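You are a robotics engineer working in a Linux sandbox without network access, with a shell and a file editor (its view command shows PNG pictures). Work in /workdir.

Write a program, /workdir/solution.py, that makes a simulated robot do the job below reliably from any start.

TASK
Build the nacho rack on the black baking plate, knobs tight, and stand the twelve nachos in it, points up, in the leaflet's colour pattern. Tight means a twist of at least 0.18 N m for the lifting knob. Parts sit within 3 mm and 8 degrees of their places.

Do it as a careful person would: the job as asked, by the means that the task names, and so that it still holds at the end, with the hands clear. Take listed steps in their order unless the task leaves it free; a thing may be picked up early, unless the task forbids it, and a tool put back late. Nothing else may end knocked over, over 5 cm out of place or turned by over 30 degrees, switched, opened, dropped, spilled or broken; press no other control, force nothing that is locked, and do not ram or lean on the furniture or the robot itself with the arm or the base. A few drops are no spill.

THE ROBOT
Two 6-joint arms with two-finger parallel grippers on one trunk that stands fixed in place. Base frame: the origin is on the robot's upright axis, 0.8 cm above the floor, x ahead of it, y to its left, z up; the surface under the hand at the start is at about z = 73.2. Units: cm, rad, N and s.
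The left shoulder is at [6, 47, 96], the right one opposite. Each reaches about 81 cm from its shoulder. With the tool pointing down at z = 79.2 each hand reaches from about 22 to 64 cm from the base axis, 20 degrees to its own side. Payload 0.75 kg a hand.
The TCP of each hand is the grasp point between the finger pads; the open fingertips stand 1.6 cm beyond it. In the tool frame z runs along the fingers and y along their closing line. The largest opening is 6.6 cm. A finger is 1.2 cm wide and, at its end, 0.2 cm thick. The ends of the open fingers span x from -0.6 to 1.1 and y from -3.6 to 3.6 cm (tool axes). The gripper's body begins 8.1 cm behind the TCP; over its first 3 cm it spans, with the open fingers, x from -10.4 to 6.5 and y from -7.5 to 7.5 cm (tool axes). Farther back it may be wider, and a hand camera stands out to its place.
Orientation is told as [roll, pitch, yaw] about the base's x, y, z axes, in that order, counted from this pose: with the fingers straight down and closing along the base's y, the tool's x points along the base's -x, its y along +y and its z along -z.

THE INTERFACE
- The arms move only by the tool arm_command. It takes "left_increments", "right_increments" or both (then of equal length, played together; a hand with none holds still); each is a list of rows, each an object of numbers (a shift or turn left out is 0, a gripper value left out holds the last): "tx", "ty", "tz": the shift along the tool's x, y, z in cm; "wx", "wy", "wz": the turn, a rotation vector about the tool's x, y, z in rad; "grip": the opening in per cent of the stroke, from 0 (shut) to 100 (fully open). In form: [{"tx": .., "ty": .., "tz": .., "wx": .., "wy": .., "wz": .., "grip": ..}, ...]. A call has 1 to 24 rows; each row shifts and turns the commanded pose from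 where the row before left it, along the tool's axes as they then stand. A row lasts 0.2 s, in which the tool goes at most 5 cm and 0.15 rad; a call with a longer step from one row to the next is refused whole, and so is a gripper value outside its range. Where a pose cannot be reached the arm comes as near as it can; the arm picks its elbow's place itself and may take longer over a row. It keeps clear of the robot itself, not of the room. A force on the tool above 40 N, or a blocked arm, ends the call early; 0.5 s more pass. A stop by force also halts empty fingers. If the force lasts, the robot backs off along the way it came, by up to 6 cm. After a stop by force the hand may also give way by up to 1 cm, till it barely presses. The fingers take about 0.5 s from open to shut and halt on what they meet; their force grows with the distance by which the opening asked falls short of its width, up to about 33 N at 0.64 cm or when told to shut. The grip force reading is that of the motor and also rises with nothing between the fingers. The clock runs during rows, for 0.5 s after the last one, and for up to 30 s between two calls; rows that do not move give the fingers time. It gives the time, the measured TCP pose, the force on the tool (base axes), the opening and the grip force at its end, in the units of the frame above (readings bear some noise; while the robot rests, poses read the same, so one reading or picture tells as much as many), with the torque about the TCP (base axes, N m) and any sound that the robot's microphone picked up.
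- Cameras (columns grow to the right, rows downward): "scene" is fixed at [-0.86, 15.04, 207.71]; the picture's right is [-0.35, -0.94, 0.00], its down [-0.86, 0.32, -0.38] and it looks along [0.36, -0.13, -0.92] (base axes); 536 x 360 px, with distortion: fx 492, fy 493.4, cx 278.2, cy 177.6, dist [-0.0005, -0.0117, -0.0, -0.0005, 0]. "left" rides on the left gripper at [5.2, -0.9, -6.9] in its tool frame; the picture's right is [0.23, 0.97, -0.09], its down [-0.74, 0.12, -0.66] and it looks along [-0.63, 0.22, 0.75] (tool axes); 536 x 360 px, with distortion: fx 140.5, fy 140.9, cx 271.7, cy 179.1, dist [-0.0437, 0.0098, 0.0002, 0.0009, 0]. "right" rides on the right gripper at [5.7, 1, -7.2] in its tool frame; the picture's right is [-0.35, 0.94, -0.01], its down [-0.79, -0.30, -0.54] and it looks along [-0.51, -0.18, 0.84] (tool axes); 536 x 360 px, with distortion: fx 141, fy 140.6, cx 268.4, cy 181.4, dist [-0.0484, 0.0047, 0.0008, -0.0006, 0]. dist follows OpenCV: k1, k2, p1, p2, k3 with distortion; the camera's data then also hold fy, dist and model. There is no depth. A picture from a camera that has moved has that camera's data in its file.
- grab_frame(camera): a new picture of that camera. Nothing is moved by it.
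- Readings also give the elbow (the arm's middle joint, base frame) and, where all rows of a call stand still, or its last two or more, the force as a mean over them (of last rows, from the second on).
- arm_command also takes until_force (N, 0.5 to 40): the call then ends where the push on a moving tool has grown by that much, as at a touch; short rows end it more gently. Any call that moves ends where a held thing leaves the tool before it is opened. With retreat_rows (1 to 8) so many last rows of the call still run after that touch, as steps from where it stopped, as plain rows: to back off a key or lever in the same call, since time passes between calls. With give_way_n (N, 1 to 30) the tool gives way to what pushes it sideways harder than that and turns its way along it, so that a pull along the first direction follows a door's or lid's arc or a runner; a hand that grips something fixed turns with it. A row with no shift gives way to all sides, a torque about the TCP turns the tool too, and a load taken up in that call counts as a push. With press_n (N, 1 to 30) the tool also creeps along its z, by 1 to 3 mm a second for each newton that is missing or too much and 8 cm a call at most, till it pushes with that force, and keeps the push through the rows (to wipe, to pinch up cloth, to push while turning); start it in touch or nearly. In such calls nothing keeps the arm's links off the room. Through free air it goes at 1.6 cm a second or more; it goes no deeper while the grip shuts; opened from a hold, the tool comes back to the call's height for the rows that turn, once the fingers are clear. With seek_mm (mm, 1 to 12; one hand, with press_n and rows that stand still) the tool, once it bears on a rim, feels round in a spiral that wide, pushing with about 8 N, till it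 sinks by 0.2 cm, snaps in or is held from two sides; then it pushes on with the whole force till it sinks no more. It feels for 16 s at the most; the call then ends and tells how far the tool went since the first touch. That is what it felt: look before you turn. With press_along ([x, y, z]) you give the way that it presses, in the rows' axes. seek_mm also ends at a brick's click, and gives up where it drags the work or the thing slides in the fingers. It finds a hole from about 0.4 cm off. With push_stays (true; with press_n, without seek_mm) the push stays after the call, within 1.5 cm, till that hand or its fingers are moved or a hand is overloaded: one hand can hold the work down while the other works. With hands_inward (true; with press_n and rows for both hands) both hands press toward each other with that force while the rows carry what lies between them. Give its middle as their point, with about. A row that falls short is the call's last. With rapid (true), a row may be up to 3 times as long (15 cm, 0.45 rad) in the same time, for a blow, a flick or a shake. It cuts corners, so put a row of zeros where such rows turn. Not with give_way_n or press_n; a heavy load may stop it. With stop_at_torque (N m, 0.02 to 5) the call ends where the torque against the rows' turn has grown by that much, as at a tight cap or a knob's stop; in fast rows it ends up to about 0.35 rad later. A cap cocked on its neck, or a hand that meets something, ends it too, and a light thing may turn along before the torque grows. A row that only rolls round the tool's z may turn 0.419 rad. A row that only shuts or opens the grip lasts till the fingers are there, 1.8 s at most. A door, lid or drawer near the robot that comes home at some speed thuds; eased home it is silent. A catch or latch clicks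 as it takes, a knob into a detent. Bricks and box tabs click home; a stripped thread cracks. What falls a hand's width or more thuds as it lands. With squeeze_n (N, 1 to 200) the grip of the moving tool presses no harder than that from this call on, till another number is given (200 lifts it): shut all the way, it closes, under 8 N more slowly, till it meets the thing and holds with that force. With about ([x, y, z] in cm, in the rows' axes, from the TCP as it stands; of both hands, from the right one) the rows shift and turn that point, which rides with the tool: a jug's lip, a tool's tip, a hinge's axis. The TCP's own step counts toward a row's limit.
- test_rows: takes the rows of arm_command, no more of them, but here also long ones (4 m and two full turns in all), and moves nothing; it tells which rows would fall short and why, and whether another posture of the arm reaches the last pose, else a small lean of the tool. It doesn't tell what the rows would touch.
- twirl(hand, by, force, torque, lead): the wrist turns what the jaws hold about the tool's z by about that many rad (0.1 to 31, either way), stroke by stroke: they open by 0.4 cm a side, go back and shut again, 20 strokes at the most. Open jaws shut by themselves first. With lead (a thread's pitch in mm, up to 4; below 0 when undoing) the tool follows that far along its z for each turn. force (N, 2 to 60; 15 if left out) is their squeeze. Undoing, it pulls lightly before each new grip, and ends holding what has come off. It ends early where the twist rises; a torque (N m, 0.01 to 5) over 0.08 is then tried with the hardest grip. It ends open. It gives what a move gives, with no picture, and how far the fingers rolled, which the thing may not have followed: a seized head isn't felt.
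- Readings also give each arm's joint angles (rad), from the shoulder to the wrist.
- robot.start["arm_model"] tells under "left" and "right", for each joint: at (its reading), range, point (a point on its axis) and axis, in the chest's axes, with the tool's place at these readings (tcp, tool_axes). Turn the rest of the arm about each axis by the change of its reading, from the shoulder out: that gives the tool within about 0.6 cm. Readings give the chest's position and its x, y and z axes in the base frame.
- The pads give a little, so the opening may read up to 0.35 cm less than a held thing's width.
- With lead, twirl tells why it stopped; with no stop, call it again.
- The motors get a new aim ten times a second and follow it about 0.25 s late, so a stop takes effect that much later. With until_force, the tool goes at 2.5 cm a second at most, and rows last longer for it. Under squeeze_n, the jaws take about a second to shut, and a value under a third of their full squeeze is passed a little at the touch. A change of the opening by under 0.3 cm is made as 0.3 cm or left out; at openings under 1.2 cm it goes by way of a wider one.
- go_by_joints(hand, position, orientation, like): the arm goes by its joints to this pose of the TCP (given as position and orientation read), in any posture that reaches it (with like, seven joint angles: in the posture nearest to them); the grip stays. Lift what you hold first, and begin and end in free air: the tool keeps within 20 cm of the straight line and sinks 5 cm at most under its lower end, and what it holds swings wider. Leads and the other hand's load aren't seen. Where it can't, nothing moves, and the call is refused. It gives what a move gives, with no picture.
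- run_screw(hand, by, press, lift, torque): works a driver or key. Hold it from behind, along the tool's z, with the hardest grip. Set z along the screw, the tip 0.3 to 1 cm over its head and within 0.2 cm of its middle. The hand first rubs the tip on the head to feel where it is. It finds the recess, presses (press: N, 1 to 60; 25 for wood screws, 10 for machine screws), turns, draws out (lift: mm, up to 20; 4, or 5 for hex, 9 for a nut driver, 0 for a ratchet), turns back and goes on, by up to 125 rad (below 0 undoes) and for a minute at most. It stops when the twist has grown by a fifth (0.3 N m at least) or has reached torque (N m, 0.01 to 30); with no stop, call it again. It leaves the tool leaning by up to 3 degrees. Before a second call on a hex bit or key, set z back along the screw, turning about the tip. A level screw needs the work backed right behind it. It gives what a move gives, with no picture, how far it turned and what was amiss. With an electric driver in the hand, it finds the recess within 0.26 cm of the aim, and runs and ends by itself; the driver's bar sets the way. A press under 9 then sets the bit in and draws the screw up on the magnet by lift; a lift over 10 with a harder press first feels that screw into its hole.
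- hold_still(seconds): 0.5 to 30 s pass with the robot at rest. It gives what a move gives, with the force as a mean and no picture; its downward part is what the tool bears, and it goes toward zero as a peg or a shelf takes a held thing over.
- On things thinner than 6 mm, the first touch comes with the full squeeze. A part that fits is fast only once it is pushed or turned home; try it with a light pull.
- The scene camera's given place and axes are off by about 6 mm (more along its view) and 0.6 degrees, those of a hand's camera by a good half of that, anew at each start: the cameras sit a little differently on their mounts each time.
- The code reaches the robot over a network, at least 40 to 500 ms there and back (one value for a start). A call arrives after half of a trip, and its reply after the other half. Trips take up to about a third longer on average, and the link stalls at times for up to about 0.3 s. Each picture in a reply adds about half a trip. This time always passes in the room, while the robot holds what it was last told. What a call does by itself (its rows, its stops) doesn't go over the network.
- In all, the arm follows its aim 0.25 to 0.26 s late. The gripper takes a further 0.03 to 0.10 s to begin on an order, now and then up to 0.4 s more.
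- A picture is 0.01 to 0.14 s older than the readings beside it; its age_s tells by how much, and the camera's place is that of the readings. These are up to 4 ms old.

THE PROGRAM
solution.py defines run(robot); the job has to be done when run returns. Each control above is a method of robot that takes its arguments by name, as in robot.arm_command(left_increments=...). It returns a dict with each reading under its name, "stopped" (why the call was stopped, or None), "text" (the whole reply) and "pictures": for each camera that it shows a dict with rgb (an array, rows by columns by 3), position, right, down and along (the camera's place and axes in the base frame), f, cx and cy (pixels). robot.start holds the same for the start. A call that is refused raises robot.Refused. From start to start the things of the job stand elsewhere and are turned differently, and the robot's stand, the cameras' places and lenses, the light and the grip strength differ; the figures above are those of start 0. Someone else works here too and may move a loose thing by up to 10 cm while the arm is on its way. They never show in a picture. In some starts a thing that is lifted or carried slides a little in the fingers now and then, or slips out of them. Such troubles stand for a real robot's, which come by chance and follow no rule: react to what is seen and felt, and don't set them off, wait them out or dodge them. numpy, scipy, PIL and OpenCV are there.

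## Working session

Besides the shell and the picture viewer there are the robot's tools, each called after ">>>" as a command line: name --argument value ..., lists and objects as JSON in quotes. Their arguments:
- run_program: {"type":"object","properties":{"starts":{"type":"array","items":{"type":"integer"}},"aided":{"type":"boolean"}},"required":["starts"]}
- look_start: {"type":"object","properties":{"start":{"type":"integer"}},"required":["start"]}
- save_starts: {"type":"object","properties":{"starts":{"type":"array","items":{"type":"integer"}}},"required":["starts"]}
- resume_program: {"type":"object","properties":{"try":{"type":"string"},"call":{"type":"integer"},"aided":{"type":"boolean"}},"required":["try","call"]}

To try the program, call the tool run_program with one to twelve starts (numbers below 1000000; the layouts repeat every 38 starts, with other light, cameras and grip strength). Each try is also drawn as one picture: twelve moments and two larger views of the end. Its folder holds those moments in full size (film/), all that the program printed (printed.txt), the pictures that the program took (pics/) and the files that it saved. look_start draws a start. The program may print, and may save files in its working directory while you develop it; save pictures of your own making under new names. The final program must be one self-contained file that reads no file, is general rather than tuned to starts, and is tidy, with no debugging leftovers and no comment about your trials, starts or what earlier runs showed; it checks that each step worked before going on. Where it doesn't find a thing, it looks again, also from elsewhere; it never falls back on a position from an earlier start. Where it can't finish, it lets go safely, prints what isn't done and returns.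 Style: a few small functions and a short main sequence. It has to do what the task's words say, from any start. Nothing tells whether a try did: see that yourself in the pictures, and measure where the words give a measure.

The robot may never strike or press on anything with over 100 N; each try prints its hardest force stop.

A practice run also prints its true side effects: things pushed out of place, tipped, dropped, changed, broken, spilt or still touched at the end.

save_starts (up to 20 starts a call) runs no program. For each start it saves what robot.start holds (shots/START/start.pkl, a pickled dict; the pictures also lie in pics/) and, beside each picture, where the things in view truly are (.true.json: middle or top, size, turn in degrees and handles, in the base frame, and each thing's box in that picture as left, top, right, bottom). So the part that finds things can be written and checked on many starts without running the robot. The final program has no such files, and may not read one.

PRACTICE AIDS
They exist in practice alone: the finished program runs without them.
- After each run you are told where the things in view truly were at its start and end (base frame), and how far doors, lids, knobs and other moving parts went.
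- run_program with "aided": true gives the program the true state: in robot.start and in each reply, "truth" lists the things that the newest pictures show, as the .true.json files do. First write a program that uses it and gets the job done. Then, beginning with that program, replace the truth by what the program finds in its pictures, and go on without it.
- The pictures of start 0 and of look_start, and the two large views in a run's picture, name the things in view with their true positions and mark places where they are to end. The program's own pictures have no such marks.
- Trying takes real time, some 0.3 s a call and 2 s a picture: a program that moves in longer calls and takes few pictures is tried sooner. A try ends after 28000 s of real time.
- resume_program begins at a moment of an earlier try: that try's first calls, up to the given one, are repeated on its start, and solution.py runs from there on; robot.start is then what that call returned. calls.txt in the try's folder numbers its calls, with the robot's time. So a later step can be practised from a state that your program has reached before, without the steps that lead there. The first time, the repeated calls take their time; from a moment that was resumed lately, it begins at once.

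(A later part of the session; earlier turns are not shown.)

```bash
cd /workdir && cat src/e_arm.py src/f_scene.py src/g_find.py src/h_survey.py
```

```text
# ---------------------------------------------------------------- the arms

UPPER_ARM, FOREARM, WRIST = (5.955, 0, 30), 30, 19.97
BACKLASH, SAG = np.array([2, 14, 6, 3, 3, 3]) / 1000, np.array([0, 10, 0, 0, 0, 0]) / 1000
JOINT_AXES, RELUCTANCE = (5, 4, 4, 5, 4, 5), (100, 50, 200, 100, 70, 70)
LEAST_TURN = np.array([1, 1.5, 3, 2, 2, 2]) / 1000
WOBBLE = spread(0.04, 0.04, 0.12, 0.12)


class Arm:
    """An arm's chain of frames, each with its estimated error, and its last readings."""

    def __init__(self, world, name, start):
        self.world, self.name, self.side = world, name, 1 if name == "left" else -1
        self.shoulder = np.array([6, 47 * self.side, 96.0])
        self.reading = self.command = self.told_pose(start)
        self.mount = inv(self.reading) @ camera_pose(start["pictures"][name])
        self.gain = np.float32(1)
        self.links = [world.add(None, shift(*self.shoulder), (0.6, 0.3, 0.3, 0.001, 0.001, 0.001))]
        for axis, doubt in zip(JOINT_AXES, (0.6, 0.6, 0.6, 1.5, 1.5, 3)):
            self.links.append(world.add(self.links[-1], np.eye(4), np.eye(6)[axis] * doubt * DEG))
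        self.tool = world.add(self.links[-1], np.eye(4), WOBBLE, PALM)
        self.tool.joint = shift(z=WRIST)
        self.camera = world.add(self.tool, self.mount, spread(0.3, 0.3, 0.4, 0.4))
        self.fingers = [world.add(self.tool, np.eye(4), (0, 0.02, 0, 0, 0, 0), FINGERS[side]) for side in (1, -1)]
        self.read(start)

    def told_pose(self, reply):
        pose = shift(*reply[self.name + "_position"])
        pose[:3, :3] = Rotation.from_euler("xyz", reply[self.name + "_orientation"]).as_matrix() * (-1, 1, -1)
        return pose

    def read(self, reply):
        self.force, self.moment = (np.array(reply[self.name + key]) for key in ("_ft_force", "_moment"))
        self.stand(self.told_pose(reply), reply[self.name + "_width"])

    def stand(self, reading, width):
        """Sets the chain to a reading. The tool's own small error is renewed the more, the farther it has moved."""
        kept = np.exp(-norm(step_of(inv(self.reading) @ reading) / (40, 40, 40, 2, 2, 2)))
        self.tool.local = frame(step_of(self.tool.local) * kept)
        self.tool.fade(np.full(6, kept), WOBBLE * np.sqrt(1 - kept ** 2))
        self.reading, self.width = reading, width
        for link, joint in zip(self.links[1:], self.joint_frames(self.angles(reading))):
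            link.joint = joint
        for finger, side in zip(self.fingers, (1, -1)):
            finger.joint = shift(y=side * width / 2)

    @staticmethod
    def joint_frames(q):
        return (turn(z=q[0]), turn(y=q[1]), shift(*UPPER_ARM) @ turn(y=q[2]),
                shift(z=FOREARM) @ turn(z=q[3]), turn(y=q[4]), turn(z=q[5]))

    def pose_of(self, angles):
        return np.linalg.multi_dot([shift(*self.shoulder), *self.joint_frames(angles), shift(z=WRIST)])

    def wrist(self, pose):
        return pose[:3, 3] - WRIST * pose[:3, 2] - self.shoulder

    def angles(self, pose):
        """The joint angles that give a pose, or that stretch toward it."""
        x, y, z = wrist = self.wrist(pose)
        upper, crook = norm(UPPER_ARM), np.arctan2(UPPER_ARM[0], UPPER_ARM[2])
        far = min(norm(wrist), upper + FOREARM - 0.05)
        rise = np.arccos((upper ** 2 + far ** 2 - FOREARM ** 2) / (2 * upper * far))
        bend = np.arccos((far ** 2 - upper ** 2 - FOREARM ** 2) / (2 * upper * FOREARM))
        q = np.arctan2(y, x), np.arctan2(np.hypot(x, y), z) - rise - crook, bend + crook
        m = (turn(z=q[0]) @ turn(y=q[1] + q[2])).T @ pose
        return np.r_[q, np.arctan2(m[1, 2], m[0, 2]), np.arccos(m[2, 2]), np.arctan2(m[2, 1], -m[2, 0])]

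    def angles_for(self, pose):
        """The joint readings at which the tool truly has a pose."""
        angles = self.angles(pose)
        for _ in range(3):
            chain = [joint @ link.local for joint, link in zip(self.joint_frames(angles), self.links[1:])]
            true = np.linalg.multi_dot([self.links[0].pose, *chain, self.tool.joint @ self.tool.local])
            angles = self.angles(self.pose_of(angles) @ inv(true) @ pose)
        return angles

    @property
    def load(self):
        return next((thing for thing in self.world.things if thing.parent is self.tool), None)

    @property
    def slack(self):
        """How far each joint's command is ahead of the joint."""
        return self.angles(self.command) + SAG - self.angles(self.reading)

    def line(self, start, end, pace):
        """Poses on the straight way between two postures, with the wrist turning as its joints allow."""
        a, b = self.pose_of(start)[:3, 3], self.pose_of(end)[:3, 3]
        for count in itertools.count(int(norm(b - a) / pace) + 1):
            poses = [self.pose_of(angles) for angles in np.linspace(start, end, count + 1)]
            for pose, point in zip(poses, np.linspace(a, b, count + 1)):
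                pose[:3, 3] = point
            if all(norm(step_of(inv(p) @ q)[3:]) < 0.145 for p, q in zip(poses, poses[1:])):
                return poses[1:]

    def rows(self, path):
        steps = [step_of(inv(a) @ b) for a, b in zip([self.command] + path, path)]
        self.command = path[-1]
        return [dict(zip(("tx", "ty", "tz", "wx", "wy", "wz"), step.round(6).tolist())) for step in steps]

    def route(self, poses, pace):
        """The commands that take the tool through true poses, with each joint's backlash taken up first."""
        stops = [self.angles(self.reading)] + [self.angles_for(pose) for pose in poses]
        slack, path = self.slack.clip(-BACKLASH, BACKLASH), []
        for start, end in zip(stops, stops[1:]):
            slack = np.where(abs(end - start) > 0.0005, np.sign(end - start) * BACKLASH, slack)
            path += self.line(self.angles((path or [self.command])[-1]), start + slack - SAG, 4)
            path += self.line(start + slack - SAG, end + slack - SAG, pace)
        return path + path[-1:]

    def move(self, *poses, pace=4.0):
        """A move through free air. It leaves the backlash taken up, which tells where the command now stands."""
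        before = self.angles_for(poses[-2]) if len(poses) > 1 else self.angles(self.reading)
        self.world.drive({self: self.route(poses, pace)})
        after = self.angles(self.reading)
        slack = np.where(abs(after - before) > 0.004, np.sign(after - before) * BACKLASH, self.slack.clip(-BACKLASH, BACKLASH))
        self.command = self.pose_of(after + slack - SAG)

    def roll(self, angle, step, ahead=0.0, **options):
        """Turns the tool about its own axis, and tells whether that was stopped."""
        count = int(abs(angle) / step) + 1
        rows = [{"wz": float(angle / count), "tz": float(ahead / count)}] * count
        stopped = self.world.call(self.world.robot.arm_command, **{self.name + "_increments": rows}, **options)["stopped"]
        self.command = self.reading if stopped else self.command @ shift(z=ahead) @ turn(z=angle)
        return stopped

    def nudge(self, at, step, sharpness):
        """Moves a frame that rides with the tool by a small step. The shoulder, which sticks most, only sinks."""
        rows = self.tool.lever(at)
        rates = np.stack([rows[:, link.span][:, axis] for link, axis in zip(self.links[1:], JOINT_AXES)], 1)
        system = np.vstack([rates * sharpness[:, None], np.diag(RELUCTANCE)])
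        way = np.linalg.lstsq(system, np.r_[step * sharpness, np.zeros(6)], rcond=None)[0]
        way[1] = max(way[1], 0)
        sense = np.sign(way) * (abs(way) > LEAST_TURN)
        way += sense * np.maximum(0.6 * BACKLASH - sense * self.slack, 0)
        start = self.angles(self.command)
        self.world.drive({self: self.line(start, start + way, 1.5)})

    def grip(self, width, **options):
        rows = [{"grip": float(np.clip(width / 0.066, 0, 100))}]
        self.world.call(self.world.robot.arm_command, **{self.name + "_increments": rows}, **options)


# ---------------------------------------------------------------- what lies on the table

IN_SLOT = (0.1, 0.03, 0.02, 2 * DEG, 0.3 * DEG, 0.7 * DEG)
IN_HAND = (0.08, 0.03, 0.08, 1 * DEG, 1 * DEG, 0.7 * DEG)
PLAY_LYING = np.diag(spread(0.7, 0, 0, 6) ** 2)
PLAY_SEATED = np.diag(spread(0.2, 0.3, 5, 3) ** 2)
PLAY_HELD = np.diag(np.square((0.5, 0.04, 0.4, 1.5 * DEG, 8 * DEG, 0.7 * DEG)))


class World(Filter):
    """The arms and the things, kept up to date from pictures."""

    def __init__(self, robot):
        super().__init__()
        self.robot = robot
        self.table = self.add(None, shift(z=74), (0, 0, 0.8, 0, 0, 0))
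        self.arms = [Arm(self, name, robot.start) for name in ("left", "right")]

    def call(self, control, **arguments):
        reply = control(**arguments)
        for arm in self.arms:
            arm.read(reply)
        return reply

    def drive(self, paths, **options):
        """Leads the arms' commands through lists of poses, all in the same time."""
        count = max(map(len, paths.values()))
        rows = {arm.name + "_increments": arm.rows([path[k * len(path) // count] for k in range(count)])
                for arm, path in paths.items()}
        for first in range(0, count, 24):
            part = {name: steps[first:first + 24] for name, steps in rows.items()}
            stopped = self.call(self.robot.arm_command, **part, **options)["stopped"]
            if stopped:
                for arm in paths:
                    arm.command = arm.reading
                raise Trouble(stopped)

    def shoot(self, arm):
        return View(arm, self.robot.grab_frame(camera=arm.name)["pictures"][arm.name])

    def look(self, arm, *keen):
        for thing in keen:
            thing.loosen(self.play(thing) / 1000)
        arm.tool.loosen(np.diag(WOBBLE ** 2) / 10)
        view = self.shoot(arm)
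        self.see(view, keen=keen)
        return view

    @property
    def level(self):
        return self.table.pose[2, 3]

    def all(self, *shapes):
        return [node for shape in shapes for node in self.nodes if node.shape is shape]

    @property
    def things(self):
        return self.all(*COLOURS)

    def sized(self, pose):
        return shift(*pose[:3, 3] * (self.scale - 1)) @ pose

    def play(self, thing):
        """The covariance of the ways in which a thing can come to shift."""
        if thing.held:
            carry = adjoint(inv(thing.local))
            return carry @ PLAY_HELD @ carry.T * thing.shape.scales
        return PLAY_LYING if thing.parent is self.table else PLAY_SEATED

    def see(self, view, things=None, keen=()):
        """Matches whatever has not yet been matched in a view; things in `keen` are sought more widely."""
        view.enter()
        fingers = view.arm.fingers if view.arm.width > 4 else []
        for node in fingers + (things or self.things):
            near = norm(node.middle - view.pose[:3, 3]) < min(50, 17 * node.shape.radius) and not node.fitted
            if near and not (node in view.matches and view.matches[node].sound):
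                view.matches[node] = self.track(view, node, node in keen)
                view.pose = view.arm.camera.pose

    def screen(self, view, node):
        """A function that tells which points of a node are hidden from a view."""
        eye, middle, bodies = view.pose[:3, 3], node.middle, []
        for other in self.nodes:
            if other.shape and off_line(other.middle, eye, middle) < other.shape.radius + node.shape.radius + 1:
                into = np.diag([1 / other.size] * 3 + [1]) @ inv(other.pose)
                own = other is node or other.fitted and other.parent is node
                bodies += [(into, planes + (0, 0, 0, 0.04 if own else -0.09)) for planes in other.shape.planes]

        def hidden(points, beyond=0.3):
            points = points + beyond * (eye - points) / norm(eye - points, axis=1)[:, None]
            return np.any([crossed(planes, apply(into, eye), apply(into, points)) for into, planes in bodies], axis=0)
        return hidden

    def track(self, view, node, keen):
        rows, sure = self.relation(node, view.arm.camera)
        play, hidden = np.pad(self.play(node), (0, 1)), self.screen(view, node)
        match = Match(view, node, 2 * sure + 0.01 * play, hidden)
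        if match.count and (keen or match.quality < 0.5):
            wide = Match(view, node, 2 * sure + play, hidden)
            if wide.quality > max(0.6, match.quality + 0.03) and wide.sound:
                match = wide
        if match.sound:
            if match.quality > 0.6 and match.evidence(sure + play) > match.evidence(sure) + 5:
                node.loosen(play[:6, :6])
            self.update(rows, match.information, match.pull)
        return match


# ---------------------------------------------------------------- finding things

CELL = 0.3
CELLS = np.stack(np.meshgrid(np.arange(12, 90, CELL), np.arange(-52, 58, CELL), [0], indexing="ij"), -1)[:, :, 0]


def balance(world, views):
    """Sets each camera's gains so that the table has its usual green."""
    for arm in world.arms:
        colours = []
        for view in (view for view in views if view.arm is arm):
            view.enter()
            pixels = view.pixels(grid(range(30, 62), range(-36, 46), [world.level]))
            colours.append(view.sample(pixels[None])[0, view.shows(pixels, view.cover(arm.fingers))])
        colours = np.vstack(colours) / arm.gain + 1
        colours = colours[colours[:, 1] > 30]
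        green = colours[:, 1] / colours[:, 0] + 0.3 * np.minimum(colours[:, 1] / colours[:, 2], 1.4)
        low, high = np.percentile(green, (60, 92))
        arm.gain = np.float32((0.78, 1.0, 0.8) / np.median(colours[(green >= low) & (green <= high)], axis=0))


def top_map(world, views, colour, height):
    """How like a colour the cells at a height over the table look, as a mean over the views that show them."""
    points, total, weights = apply(world.table.pose @ shift(z=height), CELLS), 0, 0.03
    for view in views:
        view.enter()
        pixels, sight = view.pixels(points), view.pose[:3, 3] - points
        shown = view.shows(pixels, view.cover(view.arm.fingers + world.things, points[0, 0, 2] - 0.2))
        weight = shown * (sight[..., 2] * 25 / (sight ** 2).sum(-1)) ** 2
        total, weights = total + weight * likeness(view.hues(pixels), colour), weights + weight
    return np.float32(total / weights)


def candidates(maps, allowed, shape, size, rest, sweep):
    """Poses on the table, best first, at which maps of some heights are high within a shape and low around it."""
    reach = int(norm(apply(rest, shape.corners)[:, :2], axis=1).max() * size / CELL) + 6
    patch = grid(*[np.arange(-reach, reach + 1) * CELL / size] * 2, [0]).reshape(2 * reach + 1, -1, 3)
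    yaws = np.arange(-sweep, sweep + 0.01, 35 / shape.radius) * DEG
    scores = np.zeros((len(yaws),) + CELLS.shape[:2], np.float32)
    for (height, cells), (score, yaw) in itertools.product(maps.items(), zip(scores, yaws)):
        outside = shape.distance(apply(inv(turn(z=yaw) @ rest), patch + (0, 0, height)))
        inner, outer = outside < 0.1, abs(outside - 0.9) < 0.45
        score += cv2.filter2D(cells, -1, (inner / inner.sum() - outer / outer.sum()) / len(maps))
    best, yaws = scores.max(0) * allowed, yaws[scores.argmax(0)]
    while best.max() > 0.15:
        cell = np.unravel_index(best.argmax(), best.shape)
        pose = shift(*CELLS[cell]) @ turn(z=yaws[cell]) @ rest
        yield pose, best.max()
        best[(shape.distance(apply(inv(pose), CELLS)) < 1) & (norm(CELLS - CELLS[cell], axis=-1) < 4)] = 0


def map_table(world, views):
    """Notes which cells are bare table, but for the known things, and which lie within its outline."""
    bare = top_map(world, views, TABLE_COLOUR, 0) > 0.3
    for thing in world.things:
        bare |= thing.distance(apply(world.table.pose, CELLS + (0, 0, 0.5))) < 1.5
    bare = cv2.morphologyEx(np.uint8(bare), cv2.MORPH_OPEN, np.ones((7, 7)))
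    hull = cv2.convexHull(cv2.findNonZero(bare)) if bare.any() else np.zeros((1, 2), np.int32)
    world.bare = cv2.morphologyEx(bare, cv2.MORPH_CLOSE, np.ones((5, 5)))
    world.surface = cv2.fillConvexPoly(np.zeros_like(bare), hull, 1)
    unknown = (1 - world.bare) & (world.surface | (CELLS[..., 0] > 55) & (CELLS[..., 1] > -30))
    world.hills = (cv2.distanceTransform(unknown, cv2.DIST_L2, 3) * CELL * 2).clip(0, 30)
    world.hills[CELLS[..., 0] < 17] = 84.5 - world.level


def confirm(world, views, thing):
    """Matches a new thing in all views, and drops it unless they bear it out."""
    saved = world.save()
    views = sorted(views, key=lambda view: norm(view.pose[:3, 3] - thing.middle))
    for view in views * 2:
        world.see(view, [thing])
    matches = [view.matches[thing] for view in views if thing in view.matches]
    weights = np.array([match.count * match.share for match in matches])
    thing.q = weights @ [match.quality for match in matches] / (weights.sum() + 3)
    if thing.q > 0.62 and any(match.sound for match in matches):
        return True
    world.restore(saved)
    world.remove(thing)
    return False


def find(world, views, shape, count, rest=np.eye(4), heights=None, sweep=90, lean=0):
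    """Adds things of a shape that rest on the table, till there are so many."""
    tries, wide = 4 * count + 3, 0.25 + shape.radius / 25
    if len(world.all(shape)) < count:
        heights = heights or [shape.bodies[0][:, 2].max()]
        maps = {height: top_map(world, views, COLOURS[shape], height * world.scale) for height in heights}
        for pose, score in candidates(maps, world.surface, shape, world.scale, rest, sweep):
            middle = apply(world.table.pose @ pose, shape.middle)
            if any(other.distance(middle) < 0.1 for other in world.things):
                continue
            thing = world.add(world.table, pose, (wide, wide, 0, lean * DEG, 0, (2 + 25 / shape.radius) * DEG), shape)
            confirm(world, views, thing)
            if DEBUG: print('  %s score %.2f q %.2f'%(shape.name, score, thing.q), pose[:2, 3], step_of(inv(pose) @ thing.local)[[0,1,3,5]])
            tries -= 1
            if len(world.all(shape)) >= count or not tries:
                break


def face_hues(world, views, nacho):
    """The colour of a nacho's face against that of its board, as a weighted median over the views."""
    rows = [np.zeros((4, 1)) + [[0], [0], [0], [0.02]]]
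    for view in views:
        view.enter()
        sight = apply(inv(nacho.pose), view.pose[:3, 3])
        points = apply(nacho.pose, np.array([(-0.7, 0, 1.8), (0.7, 0, 1.8), (0, 0, 2), (0, 0, 2.4)]) * nacho.size)
        wood = apply(nacho.parent.pose, grid([0], (-4, -2, 0, 2, 4), [1.5]) * nacho.size)
        wood = wood[view.within(view.pixels(wood)) & ~world.screen(view, nacho.parent)(wood)]
        if len(wood):
            shown = view.within(view.pixels(points)) & ~world.screen(view, nacho)(points, 1.2)
            hues = np.squeeze(view.hues(view.pixels(points)[None])) - np.median(view.hues(view.pixels(wood)[None]), axis=2)
            rows.append(np.vstack([hues, shown * (25 * sight[1] / (sight @ sight)) ** 2]))
    *hues, weights = np.hstack(rows)
    return [np.sort(hue)[np.searchsorted(np.cumsum(weights[np.argsort(hue)]), weights.sum() / 2)] for hue in hues]


def find_slotted_nachos(world, views, board):
    nachos = [world.add(board, world.sized(slot), IN_SLOT, NACHOS[0]) for slot in BOARD_SLOTS]
    for nacho, (red, blue, light) in [(nacho, face_hues(world, views, nacho)) for nacho in nachos]:
        nacho.shape = NACHOS[0 if red + blue > 0.3 else 1 if red < -0.17 else 2]
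        if DEBUG: print('  slot', np.array([red, blue, light]))
        if nacho.shape is not NACHOS[0] and blue + 0.4 * light > -0.1:
            world.remove(nacho)


DEBUG = False


# ---------------------------------------------------------------- the survey

# Where the left hand looks from: x, y, height over the table, yaw and pitch. The right hand mirrors it.
LOOKOUTS = ((36, 40, 19, 0, 10), (58, 36, 22, 0, 30), (54, 36, 20, -85, 10), (51, 21, 21, -10, 25),
            (47, 9, 21, -60, 20), (40, 10, 20, -10, 15), (29, 12, 20, 0, 0), (30, 27, 21, 0, 0))


def rest_pose(world, arm):
    return downward(34, 36 * arm.side, world.level + 22, -60 * arm.side)


def look_round(world, lookouts):
    views = []
    for arm in world.arms:
        for x, y, height, yaw, pitch in lookouts:
            arm.move(downward(x, y * arm.side, world.level + height, yaw * arm.side, pitch))
            views.append(world.shoot(arm))
        arm.move(rest_pose(world, arm))
    return views


def find_all(world, views):
    stances = [(arm.reading, arm.width) for arm in world.arms]
    map_table(world, views)
    find(world, views, PLATE, 1, rest=turn(z=-90 * DEG))
    for shape, count in ((BOARD, 2), (RAIL, 4), (BAR, 2)):
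        find(world, views, shape, count)
    for board in world.all(BOARD):
        find_slotted_nachos(world, views, board)
    find(world, views, KNOB, 2, heights=[2.3], sweep=0)
    for shape in NACHOS:
        find(world, views, shape, 4, heights=[1.9, 2.8], lean=4)
    for view in views:
        world.see(view)
    map_table(world, views)
    for arm, stance in zip(world.arms, stances):
        arm.stand(*stance)
```

```bash
cd /workdir && cat src/i_plan.py src/j_skills.py
```

```text
# ---------------------------------------------------------------- planning

REACH, HOVER = 59.9, 4.0


class Place:
    """Where a thing is to sit on a parent, and how far it is guided on its way down."""

    def __init__(self, parent, local, depth=0.0):
        self.parent, self.local, self.depth = parent, local, depth

    @property
    def seat(self):
        return self.parent.world.sized(self.local) if self.parent.shape else self.local

    @property
    def pose(self):
        return self.parent.pose @ self.seat

    def turns(self, shape):
        """The same place, in each of the ways round that are alike for a shape."""
        angles = np.arange(0, 360, 30 if shape is KNOB else 180) * DEG
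        return [Place(self.parent, self.local @ turn(z=angle), self.depth) for angle in angles]

    def miss(self, thing):
        """How far any corner of a thing is from where it belongs."""
        corners = np.array([(0, 0, 0), (0, 0, KNOB_TOP)]) if thing.shape is KNOB else thing.shape.corners
        return min(norm(apply(place.pose, corners) - apply(thing.pose, corners), axis=1).max()
                   for place in self.turns(thing.shape)[:2])

    def sitter(self, *shapes, within=1.5):
        near = [thing for thing in self.parent.world.all(*shapes) if not thing.held and self.miss(thing) < within]
        return min(near, key=self.miss, default=None)


def grasp_at(x, y, low, yaw, pitch):
    """A pose of the tool with its pads at a spot and its fingertips down to a height."""
    pose = downward(x, y, 0, yaw, pitch) @ shift(x=-0.27 * (pitch != 0), z=-1.0)
    return shift(z=low - apply(pose, FINGERS[1].bodies[0])[:, 2].min()) @ pose


def grasps(shape):
    """The ways to hold a shape, as pairs of a cost and a pose of the tool. The lean is about the closing line."""
    spots, lows = {RAIL: ((-3, 0, 3, -6, -9), [0.5]), BAR: ((-2.5, 0, 2.5, -5.5), [0.2]),
                   KNOB: ([0], [1.4])}.get(shape, ([0], (1.7, 2.3)))
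    pitches = (0, -10, 10, -20, 20, -30, 30, 40, 50)
    return [((pitch / 30) ** 2 + (max(abs(x + 1.5), 1.5) / 4) ** 2 + 3 * (low - lows[0]), turn(z=yaw * DEG) @ grasp_at(x, 0, low, 0, pitch))
            for x, low, pitch, yaw in itertools.product(spots, lows, pitches, range(0, 360, 30 if shape is KNOB else 180))]


def opening(thing):
    return {RAIL: 3.3, BAR: 3.3, KNOB: 4.4}.get(thing.shape, 1.5)


def cells_of(points):
    index = np.int32((points[..., :2] - CELLS[0, 0, :2]) / CELL + 0.5).clip(0, np.array(CELLS.shape[:2]) - 1)
    return index[..., 0], index[..., 1]


def relief(world, without=()):
    """The heights of all that stands on the table, a little widened. What is unknown counts as a steep hill."""
    heights = world.hills.copy()
    for thing in world.things:
        if not (thing.held or thing in without or thing.parent in without):
            points = thing.points
            np.maximum.at(heights, cells_of(points), points[:, 2] - world.level)
    return cv2.dilate(heights, np.ones((3, 3))) + world.level


def clearance(heights, points):
    return (points[:, 2] - heights[cells_of(points)]).min()


def hand_points(width):
    return np.vstack([HAND_ROOM] + [FINGERS[side].surface + (0, side * width / 2, 0) for side in (1, -1)])


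def strain(arm, pose, heights, hand):
    """The cost of bringing a hand down to a pose; infinite where it is out of reach or something is in the way."""
    if norm(arm.wrist(pose)) > REACH + 1.5 or clearance(heights, apply(pose, hand)) < 0:
        return np.inf
    angles = arm.angles_for(pose)
    far = norm(arm.wrist(arm.pose_of(angles)) + (0, 0, 2))
    if far > REACH or far < 22 or abs(angles[5]) > 2.9 or angles[4] > 2.1:
        return np.inf
    return (max(far - 57, 0) / 3) ** 2 + 0.05 * angles[5] ** 2


def holds_at(world, thing, pose, heights):
    """The ways in which a thing could be taken at a pose, as cost, arm and grasp, best first."""
    hand = hand_points(opening(thing))
    holds = [(cost + strain(arm, pose @ grasp, heights, hand), arm, grasp)
             for cost, grasp in GRASPS[thing.shape] for arm in world.arms]
    return sorted((hold for hold in holds if hold[0] < np.inf), key=lambda hold: hold[0])


def best_way(thing, holds, place, heights):
    """The cheapest of the holds with which a thing can be set on a place: cost, arm, grasp and the turned place."""
    best, hand = (np.inf, None, None, None), hand_points(opening(thing))
    turns = [(turned, turned.pose) for turned in place.turns(thing.shape)]
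    for (cost, arm, grasp), (turned, pose) in itertools.product(holds, turns):
        if cost < best[0]:
            best = min(best, (cost + strain(arm, pose @ grasp, heights, hand), arm, grasp, turned), key=lambda way: way[0])
    return best


def free_spots(world, thing, kept_free):
    """Places on the table with room for a thing, the nearest to it and to the middle of the work first."""
    free = np.uint8((relief(world, [thing]) < world.level + 0.1) & world.surface & ~kept_free)
    room = cv2.distanceTransform(free, cv2.DIST_L2, 3) * CELL
    spots = grid(np.arange(24, 62, 2.0), np.arange(-44, 45, 2.0), [0])
    outline_points, found = np.vstack(thing.shape.skins)[::3] * thing.size, []
    for yaw in np.arange(0, 1 if thing.shape is KNOB else 180, 15) * DEG:
        least = room[cells_of(spots[:, None] + apply(turn(z=yaw), outline_points))].min(1)
        cost = norm(spots - thing.middle * (1, 1, 0), axis=1) / 2 + norm(spots - (36, 0, 0), axis=1) - 6 * least.clip(0, 4)
        found += [(cost[k], *spots[k], yaw) for k in np.flatnonzero(least > 1.5)]
    chosen = []
    for _, *spot, yaw in sorted(found):
        if all(norm(place.local[:3, 3] - spot) > 5 for place in chosen):
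            chosen.append(Place(world.table, shift(*spot) @ turn(z=yaw)))
            yield chosen[-1]


def free_slots(world):
    """The empty slots in the boards, and then those in the rack."""
    places = [Place(board, slot, 1.0) for board in world.all(BOARD) for slot in BOARD_SLOTS]
    places += [place for row in nacho_places(world)[::-1] for place in row]
    return [place for place in places if not place.sitter(*NACHOS)]


def plan_way(world, thing, place):
    """The first leg of the best way for a thing to a place: straight there, or else to where it can be taken anew."""
    heights, without = relief(world), relief(world, [thing])
    holds = holds_at(world, thing, thing.pose, heights)
    upright = (lambda ways: [way for way in ways if way[2][2, 2] < -0.999]) if thing.shape is KNOB else list
    best = best_way(thing, upright(holds), place, without)
    if best[0] > RELAY_COST + 1 and holds:
        stops = free_slots(world) if thing.shape in NACHOS else free_spots(world, thing, np.zeros_like(world.bare, bool))
        for stop in itertools.islice(stops, 24):
            cost, *leg = best_way(thing, holds, stop, without)
            if cost + RELAY_COST < best[0]:
                cost += best_way(thing, upright(holds_at(world, thing, stop.pose, without)), place, without)[0]
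                best = min(best, (cost + RELAY_COST + 2 * (stop.parent.shape is BOARD), *leg), key=lambda way: way[0])
    return best


RELAY_COST = 3
GRASPS = {shape: grasps(shape) for shape in (RAIL, BAR, KNOB, *NACHOS)}


# ---------------------------------------------------------------- carrying things

def hop(arm, goal):
    """Takes the tool to a pose, high enough for the hand and its load to pass over everything."""
    start, points, load = arm.tool.pose, hand_points(arm.width), arm.load
    if load:
        points = np.vstack([points, apply(inv(start), load.points)])
    heights = cv2.dilate(relief(arm.world), np.ones((11, 11))) + 2
    way = [start] + arm.line(arm.angles(start), arm.angles(goal), 2)
    top = max(pose[2, 3] - min(0, clearance(heights, apply(pose, points))) for pose in way)
    arm.move(*[shift(z=top - pose[2, 3]) @ pose for pose in (start, goal) if top > pose[2, 3] + 0.3], goal)


def close_in(arm, pose, goal, lever, tolerance, watched):
    """Brings a frame that rides with the tool down onto a goal in ever shorter steps; both are given by functions.

    Tells how far off to the side it ended, with a turn counted at the given lever.
    """
    for count in range(16):
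        if count in (0, 2):
            check_present(arm, *watched)
        above = pose()[2, 3] - goal()[2, 3]
        error = step_of(inv(pose()) @ shift(z=above) @ goal())
        off = np.hypot(error[0], abs(error[1]) + lever * abs(error[5]))
        trace("close", above, off, error, arm.force)
        if above < (0.12 if off < tolerance else -0.08):
            break
        sink(arm, pose(), 0.7 * error, max(np.clip(0.6 * above, 0.03, 0.4), above - 1.3), lever)
    return off


def sink(arm, pose, step, drop, lever):
    arm.nudge(pose, step - np.r_[drop * pose[2, :3], 0, 0, 0], np.array([50, 50, 33, 80, 80 + 5 * lever, 50 * lever]))


def check_present(arm, *things):
    """Looks, and objects if one of the things is plainly not where it was."""
    view = arm.world.look(arm, *things)
    for thing in things:
        match = view.matches.get(thing)
        trace("  see", thing.shape.name, match and (match.count, match.share, match.quality, match.doubt))
        if match and match.count and match.share > 0.25 and match.quality < 0.3 and thing.shape not in NACHOS:
            raise Trouble(f"the {thing.shape.name} is not where it was")


def check_grip(arm, thing):
    thickness = np.ptp(thing.shape.corners[:, 1]) * thing.size
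    if not max(0.05, thickness - 0.45) < arm.width < thickness + 0.3:
        raise Trouble(f"the {thing.shape.name} is not in the {arm.name} hand")


def reach_for(arm, thing, grasp):
    """Brings the tool down to a pose on a thing."""
    hop(arm, shift(z=HOVER) @ thing.pose @ grasp)
    watched = [node for node in (thing, thing.parent) if node.shape]
    close_in(arm, lambda: arm.tool.pose @ inv(grasp), lambda: thing.pose, 2, 0.15, watched)


def pick_up(arm, thing, grasp):
    arm.grip(opening(thing))
    reach_for(arm, thing, grasp)
    arm.grip(0)
    trace("grip", arm.width)
    check_grip(arm, thing)
    offset = step_of(inv(arm.tool.pose @ inv(grasp)) @ thing.pose)
    thing.put(arm.tool, inv(grasp) @ frame(offset * (1, 0, 1, 0, 1, 0)), IN_HAND)
    check_present(arm, thing)
    arm.move(shift(z=HOVER) @ arm.tool.pose, pace=1.0)
    check_grip(arm, thing)


def lower(arm, thing, place, lever):
    """Goes on down till the thing is home or the hand meets resistance."""
    force, stalls = arm.force[2], 0
    for _ in range(14):
        above = thing.pose[2, 3] - place.pose[2, 3]
        error = step_of(inv(thing.pose) @ shift(z=above) @ place.pose)
        trace("lower", above, error, arm.force)
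        if above < 0.1 or stalls > 1 or arm.force[2] - force > 7:
            break
        sink(arm, thing.pose, 0.5 * error, min(above, 0.35 if above > place.depth - 0.4 else 0.6), lever)
        stalls = stalls + 1 if thing.pose[2, 3] - place.pose[2, 3] > above - 0.08 else 0


def set_down(arm, thing, place):
    """Lowers the held thing onto a place, and lifts it for a new try where it does not go in."""
    lever = max(2, thing.shape.radius - 1)
    watched = [node for node in (thing, place.parent) if node.shape]
    entry = shift(z=place.depth * thing.size + 0.2)
    hop(arm, shift(z=2) @ entry @ place.pose @ inv(thing.local))
    for _ in range(8):
        check_grip(arm, thing)
        off = close_in(arm, lambda: thing.pose, lambda: entry @ place.pose, lever, 0.08 if place.depth else 1, watched)
        if off < 0.2 or not place.depth:
            lower(arm, thing, place, lever)
            check_present(arm, *watched)
            trace("miss", place.miss(thing), step_of(inv(place.pose) @ thing.pose))
            if place.miss(thing) < (0.45 if place.depth else 2):
                return
        arm.move(shift(z=2.5) @ entry @ place.pose @ inv(thing.local), shift(z=1.6) @ entry @ place.pose @ inv(thing.local), pace=1.0)
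    raise Trouble(f"the {thing.shape.name} does not go into its place")


def let_go(arm, thing, place):
    arm.grip(opening(thing))
    if place.depth:
        thing.put(place.parent, place.seat, IN_SLOT if thing.shape in NACHOS else spread(0.03, 0.03, 0.1, 0.2))
        place.parent.loosen(PLAY_LYING / 50)
    else:
        lay_on_table(thing)
    arm.move(shift(z=HOVER) @ arm.tool.pose, pace=1.0)
    check_present(arm, thing)
    trace("left", place.miss(thing), step_of(inv(place.pose) @ thing.pose))
    if place.depth and thing.shape in (RAIL, BAR) and place.miss(thing) < 0.25:
        thing.put(place.parent, place.seat, np.zeros(6))
        thing.fitted = True


def lay_on_table(thing):
    pose = thing.pose
    thing.put(thing.world.table, shift(*pose[:2, 3]) @ turn(z=yaw_of(pose)), spread(0.25, 0, 0, 1.5))


def make_way(world, *working):
    for arm in world.arms:
        if arm not in working and norm(arm.tool.pose[:3, 3] - rest_pose(world, arm)[:3, 3]) > 5:
            hop(arm, rest_pose(world, arm))


def screw_on(arm, knob, place):
    """Sets the held knob on its stud and turns it till it is tight."""
    watched = knob, place.parent
    entry = shift(z=place.depth * knob.size + 0.2)
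    hop(arm, shift(z=2) @ entry @ place.pose @ inv(knob.local))
    close_in(arm, lambda: knob.pose, lambda: entry @ place.pose, 0.5, 0.06, watched)
    lower(arm, knob, place, 0.5)
    check_present(arm, *watched)
    trace("knob", step_of(inv(place.pose) @ knob.pose))
    for stroke in range(12):
        stopped = arm.roll(2.85 - arm.angles(arm.reading)[5], 0.4, 0.08, stop_at_torque=0.12)
        trace("stroke", stopped, arm.angles(arm.reading)[5], arm.moment, arm.force, arm.width, step_of(inv(place.parent.pose) @ arm.tool.pose)[:3])
        if stopped:
            for k in range(3):
                stopped = arm.roll(min(0.6, 3 - arm.angles(arm.reading)[5]), 0.03, stop_at_torque=0.3)
                trace("tighten", stopped, "%.3f" % arm.angles(arm.reading)[5], arm.moment, arm.force, arm.width)
                arm.roll(0, 1)
                trace("rest", "%.3f" % arm.angles(arm.reading)[5], arm.moment)
                if abs(arm.moment[2]) > 0.25: break
            if stopped: break
        arm.grip(3.8)
        knob.put(place.parent, shift(z=0.2) @ place.seat, spread(0.02, 0.3, 0.3, 0))
        arm.roll(-2.85 - arm.angles(arm.reading)[5], 0.41)
        check_present(arm, *watched)
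        trace("knob", step_of(inv(place.pose) @ knob.pose), (inv(arm.tool.pose) @ knob.pose)[:3, 3])
        arm.grip(0)


def carry(world, thing, way):
    _, arm, grasp, place = way
    trace("CARRY", thing.shape.name, thing.pose[:3, 3], "to", place.pose[:3, 3], arm.name, way[0], grasp[:3, 3], grasp[:3, 2])
    make_way(world, arm)
    pick_up(arm, thing, grasp)
    (screw_on if thing.shape is KNOB and place.depth else set_down)(arm, thing, place)
    let_go(arm, thing, place)
```

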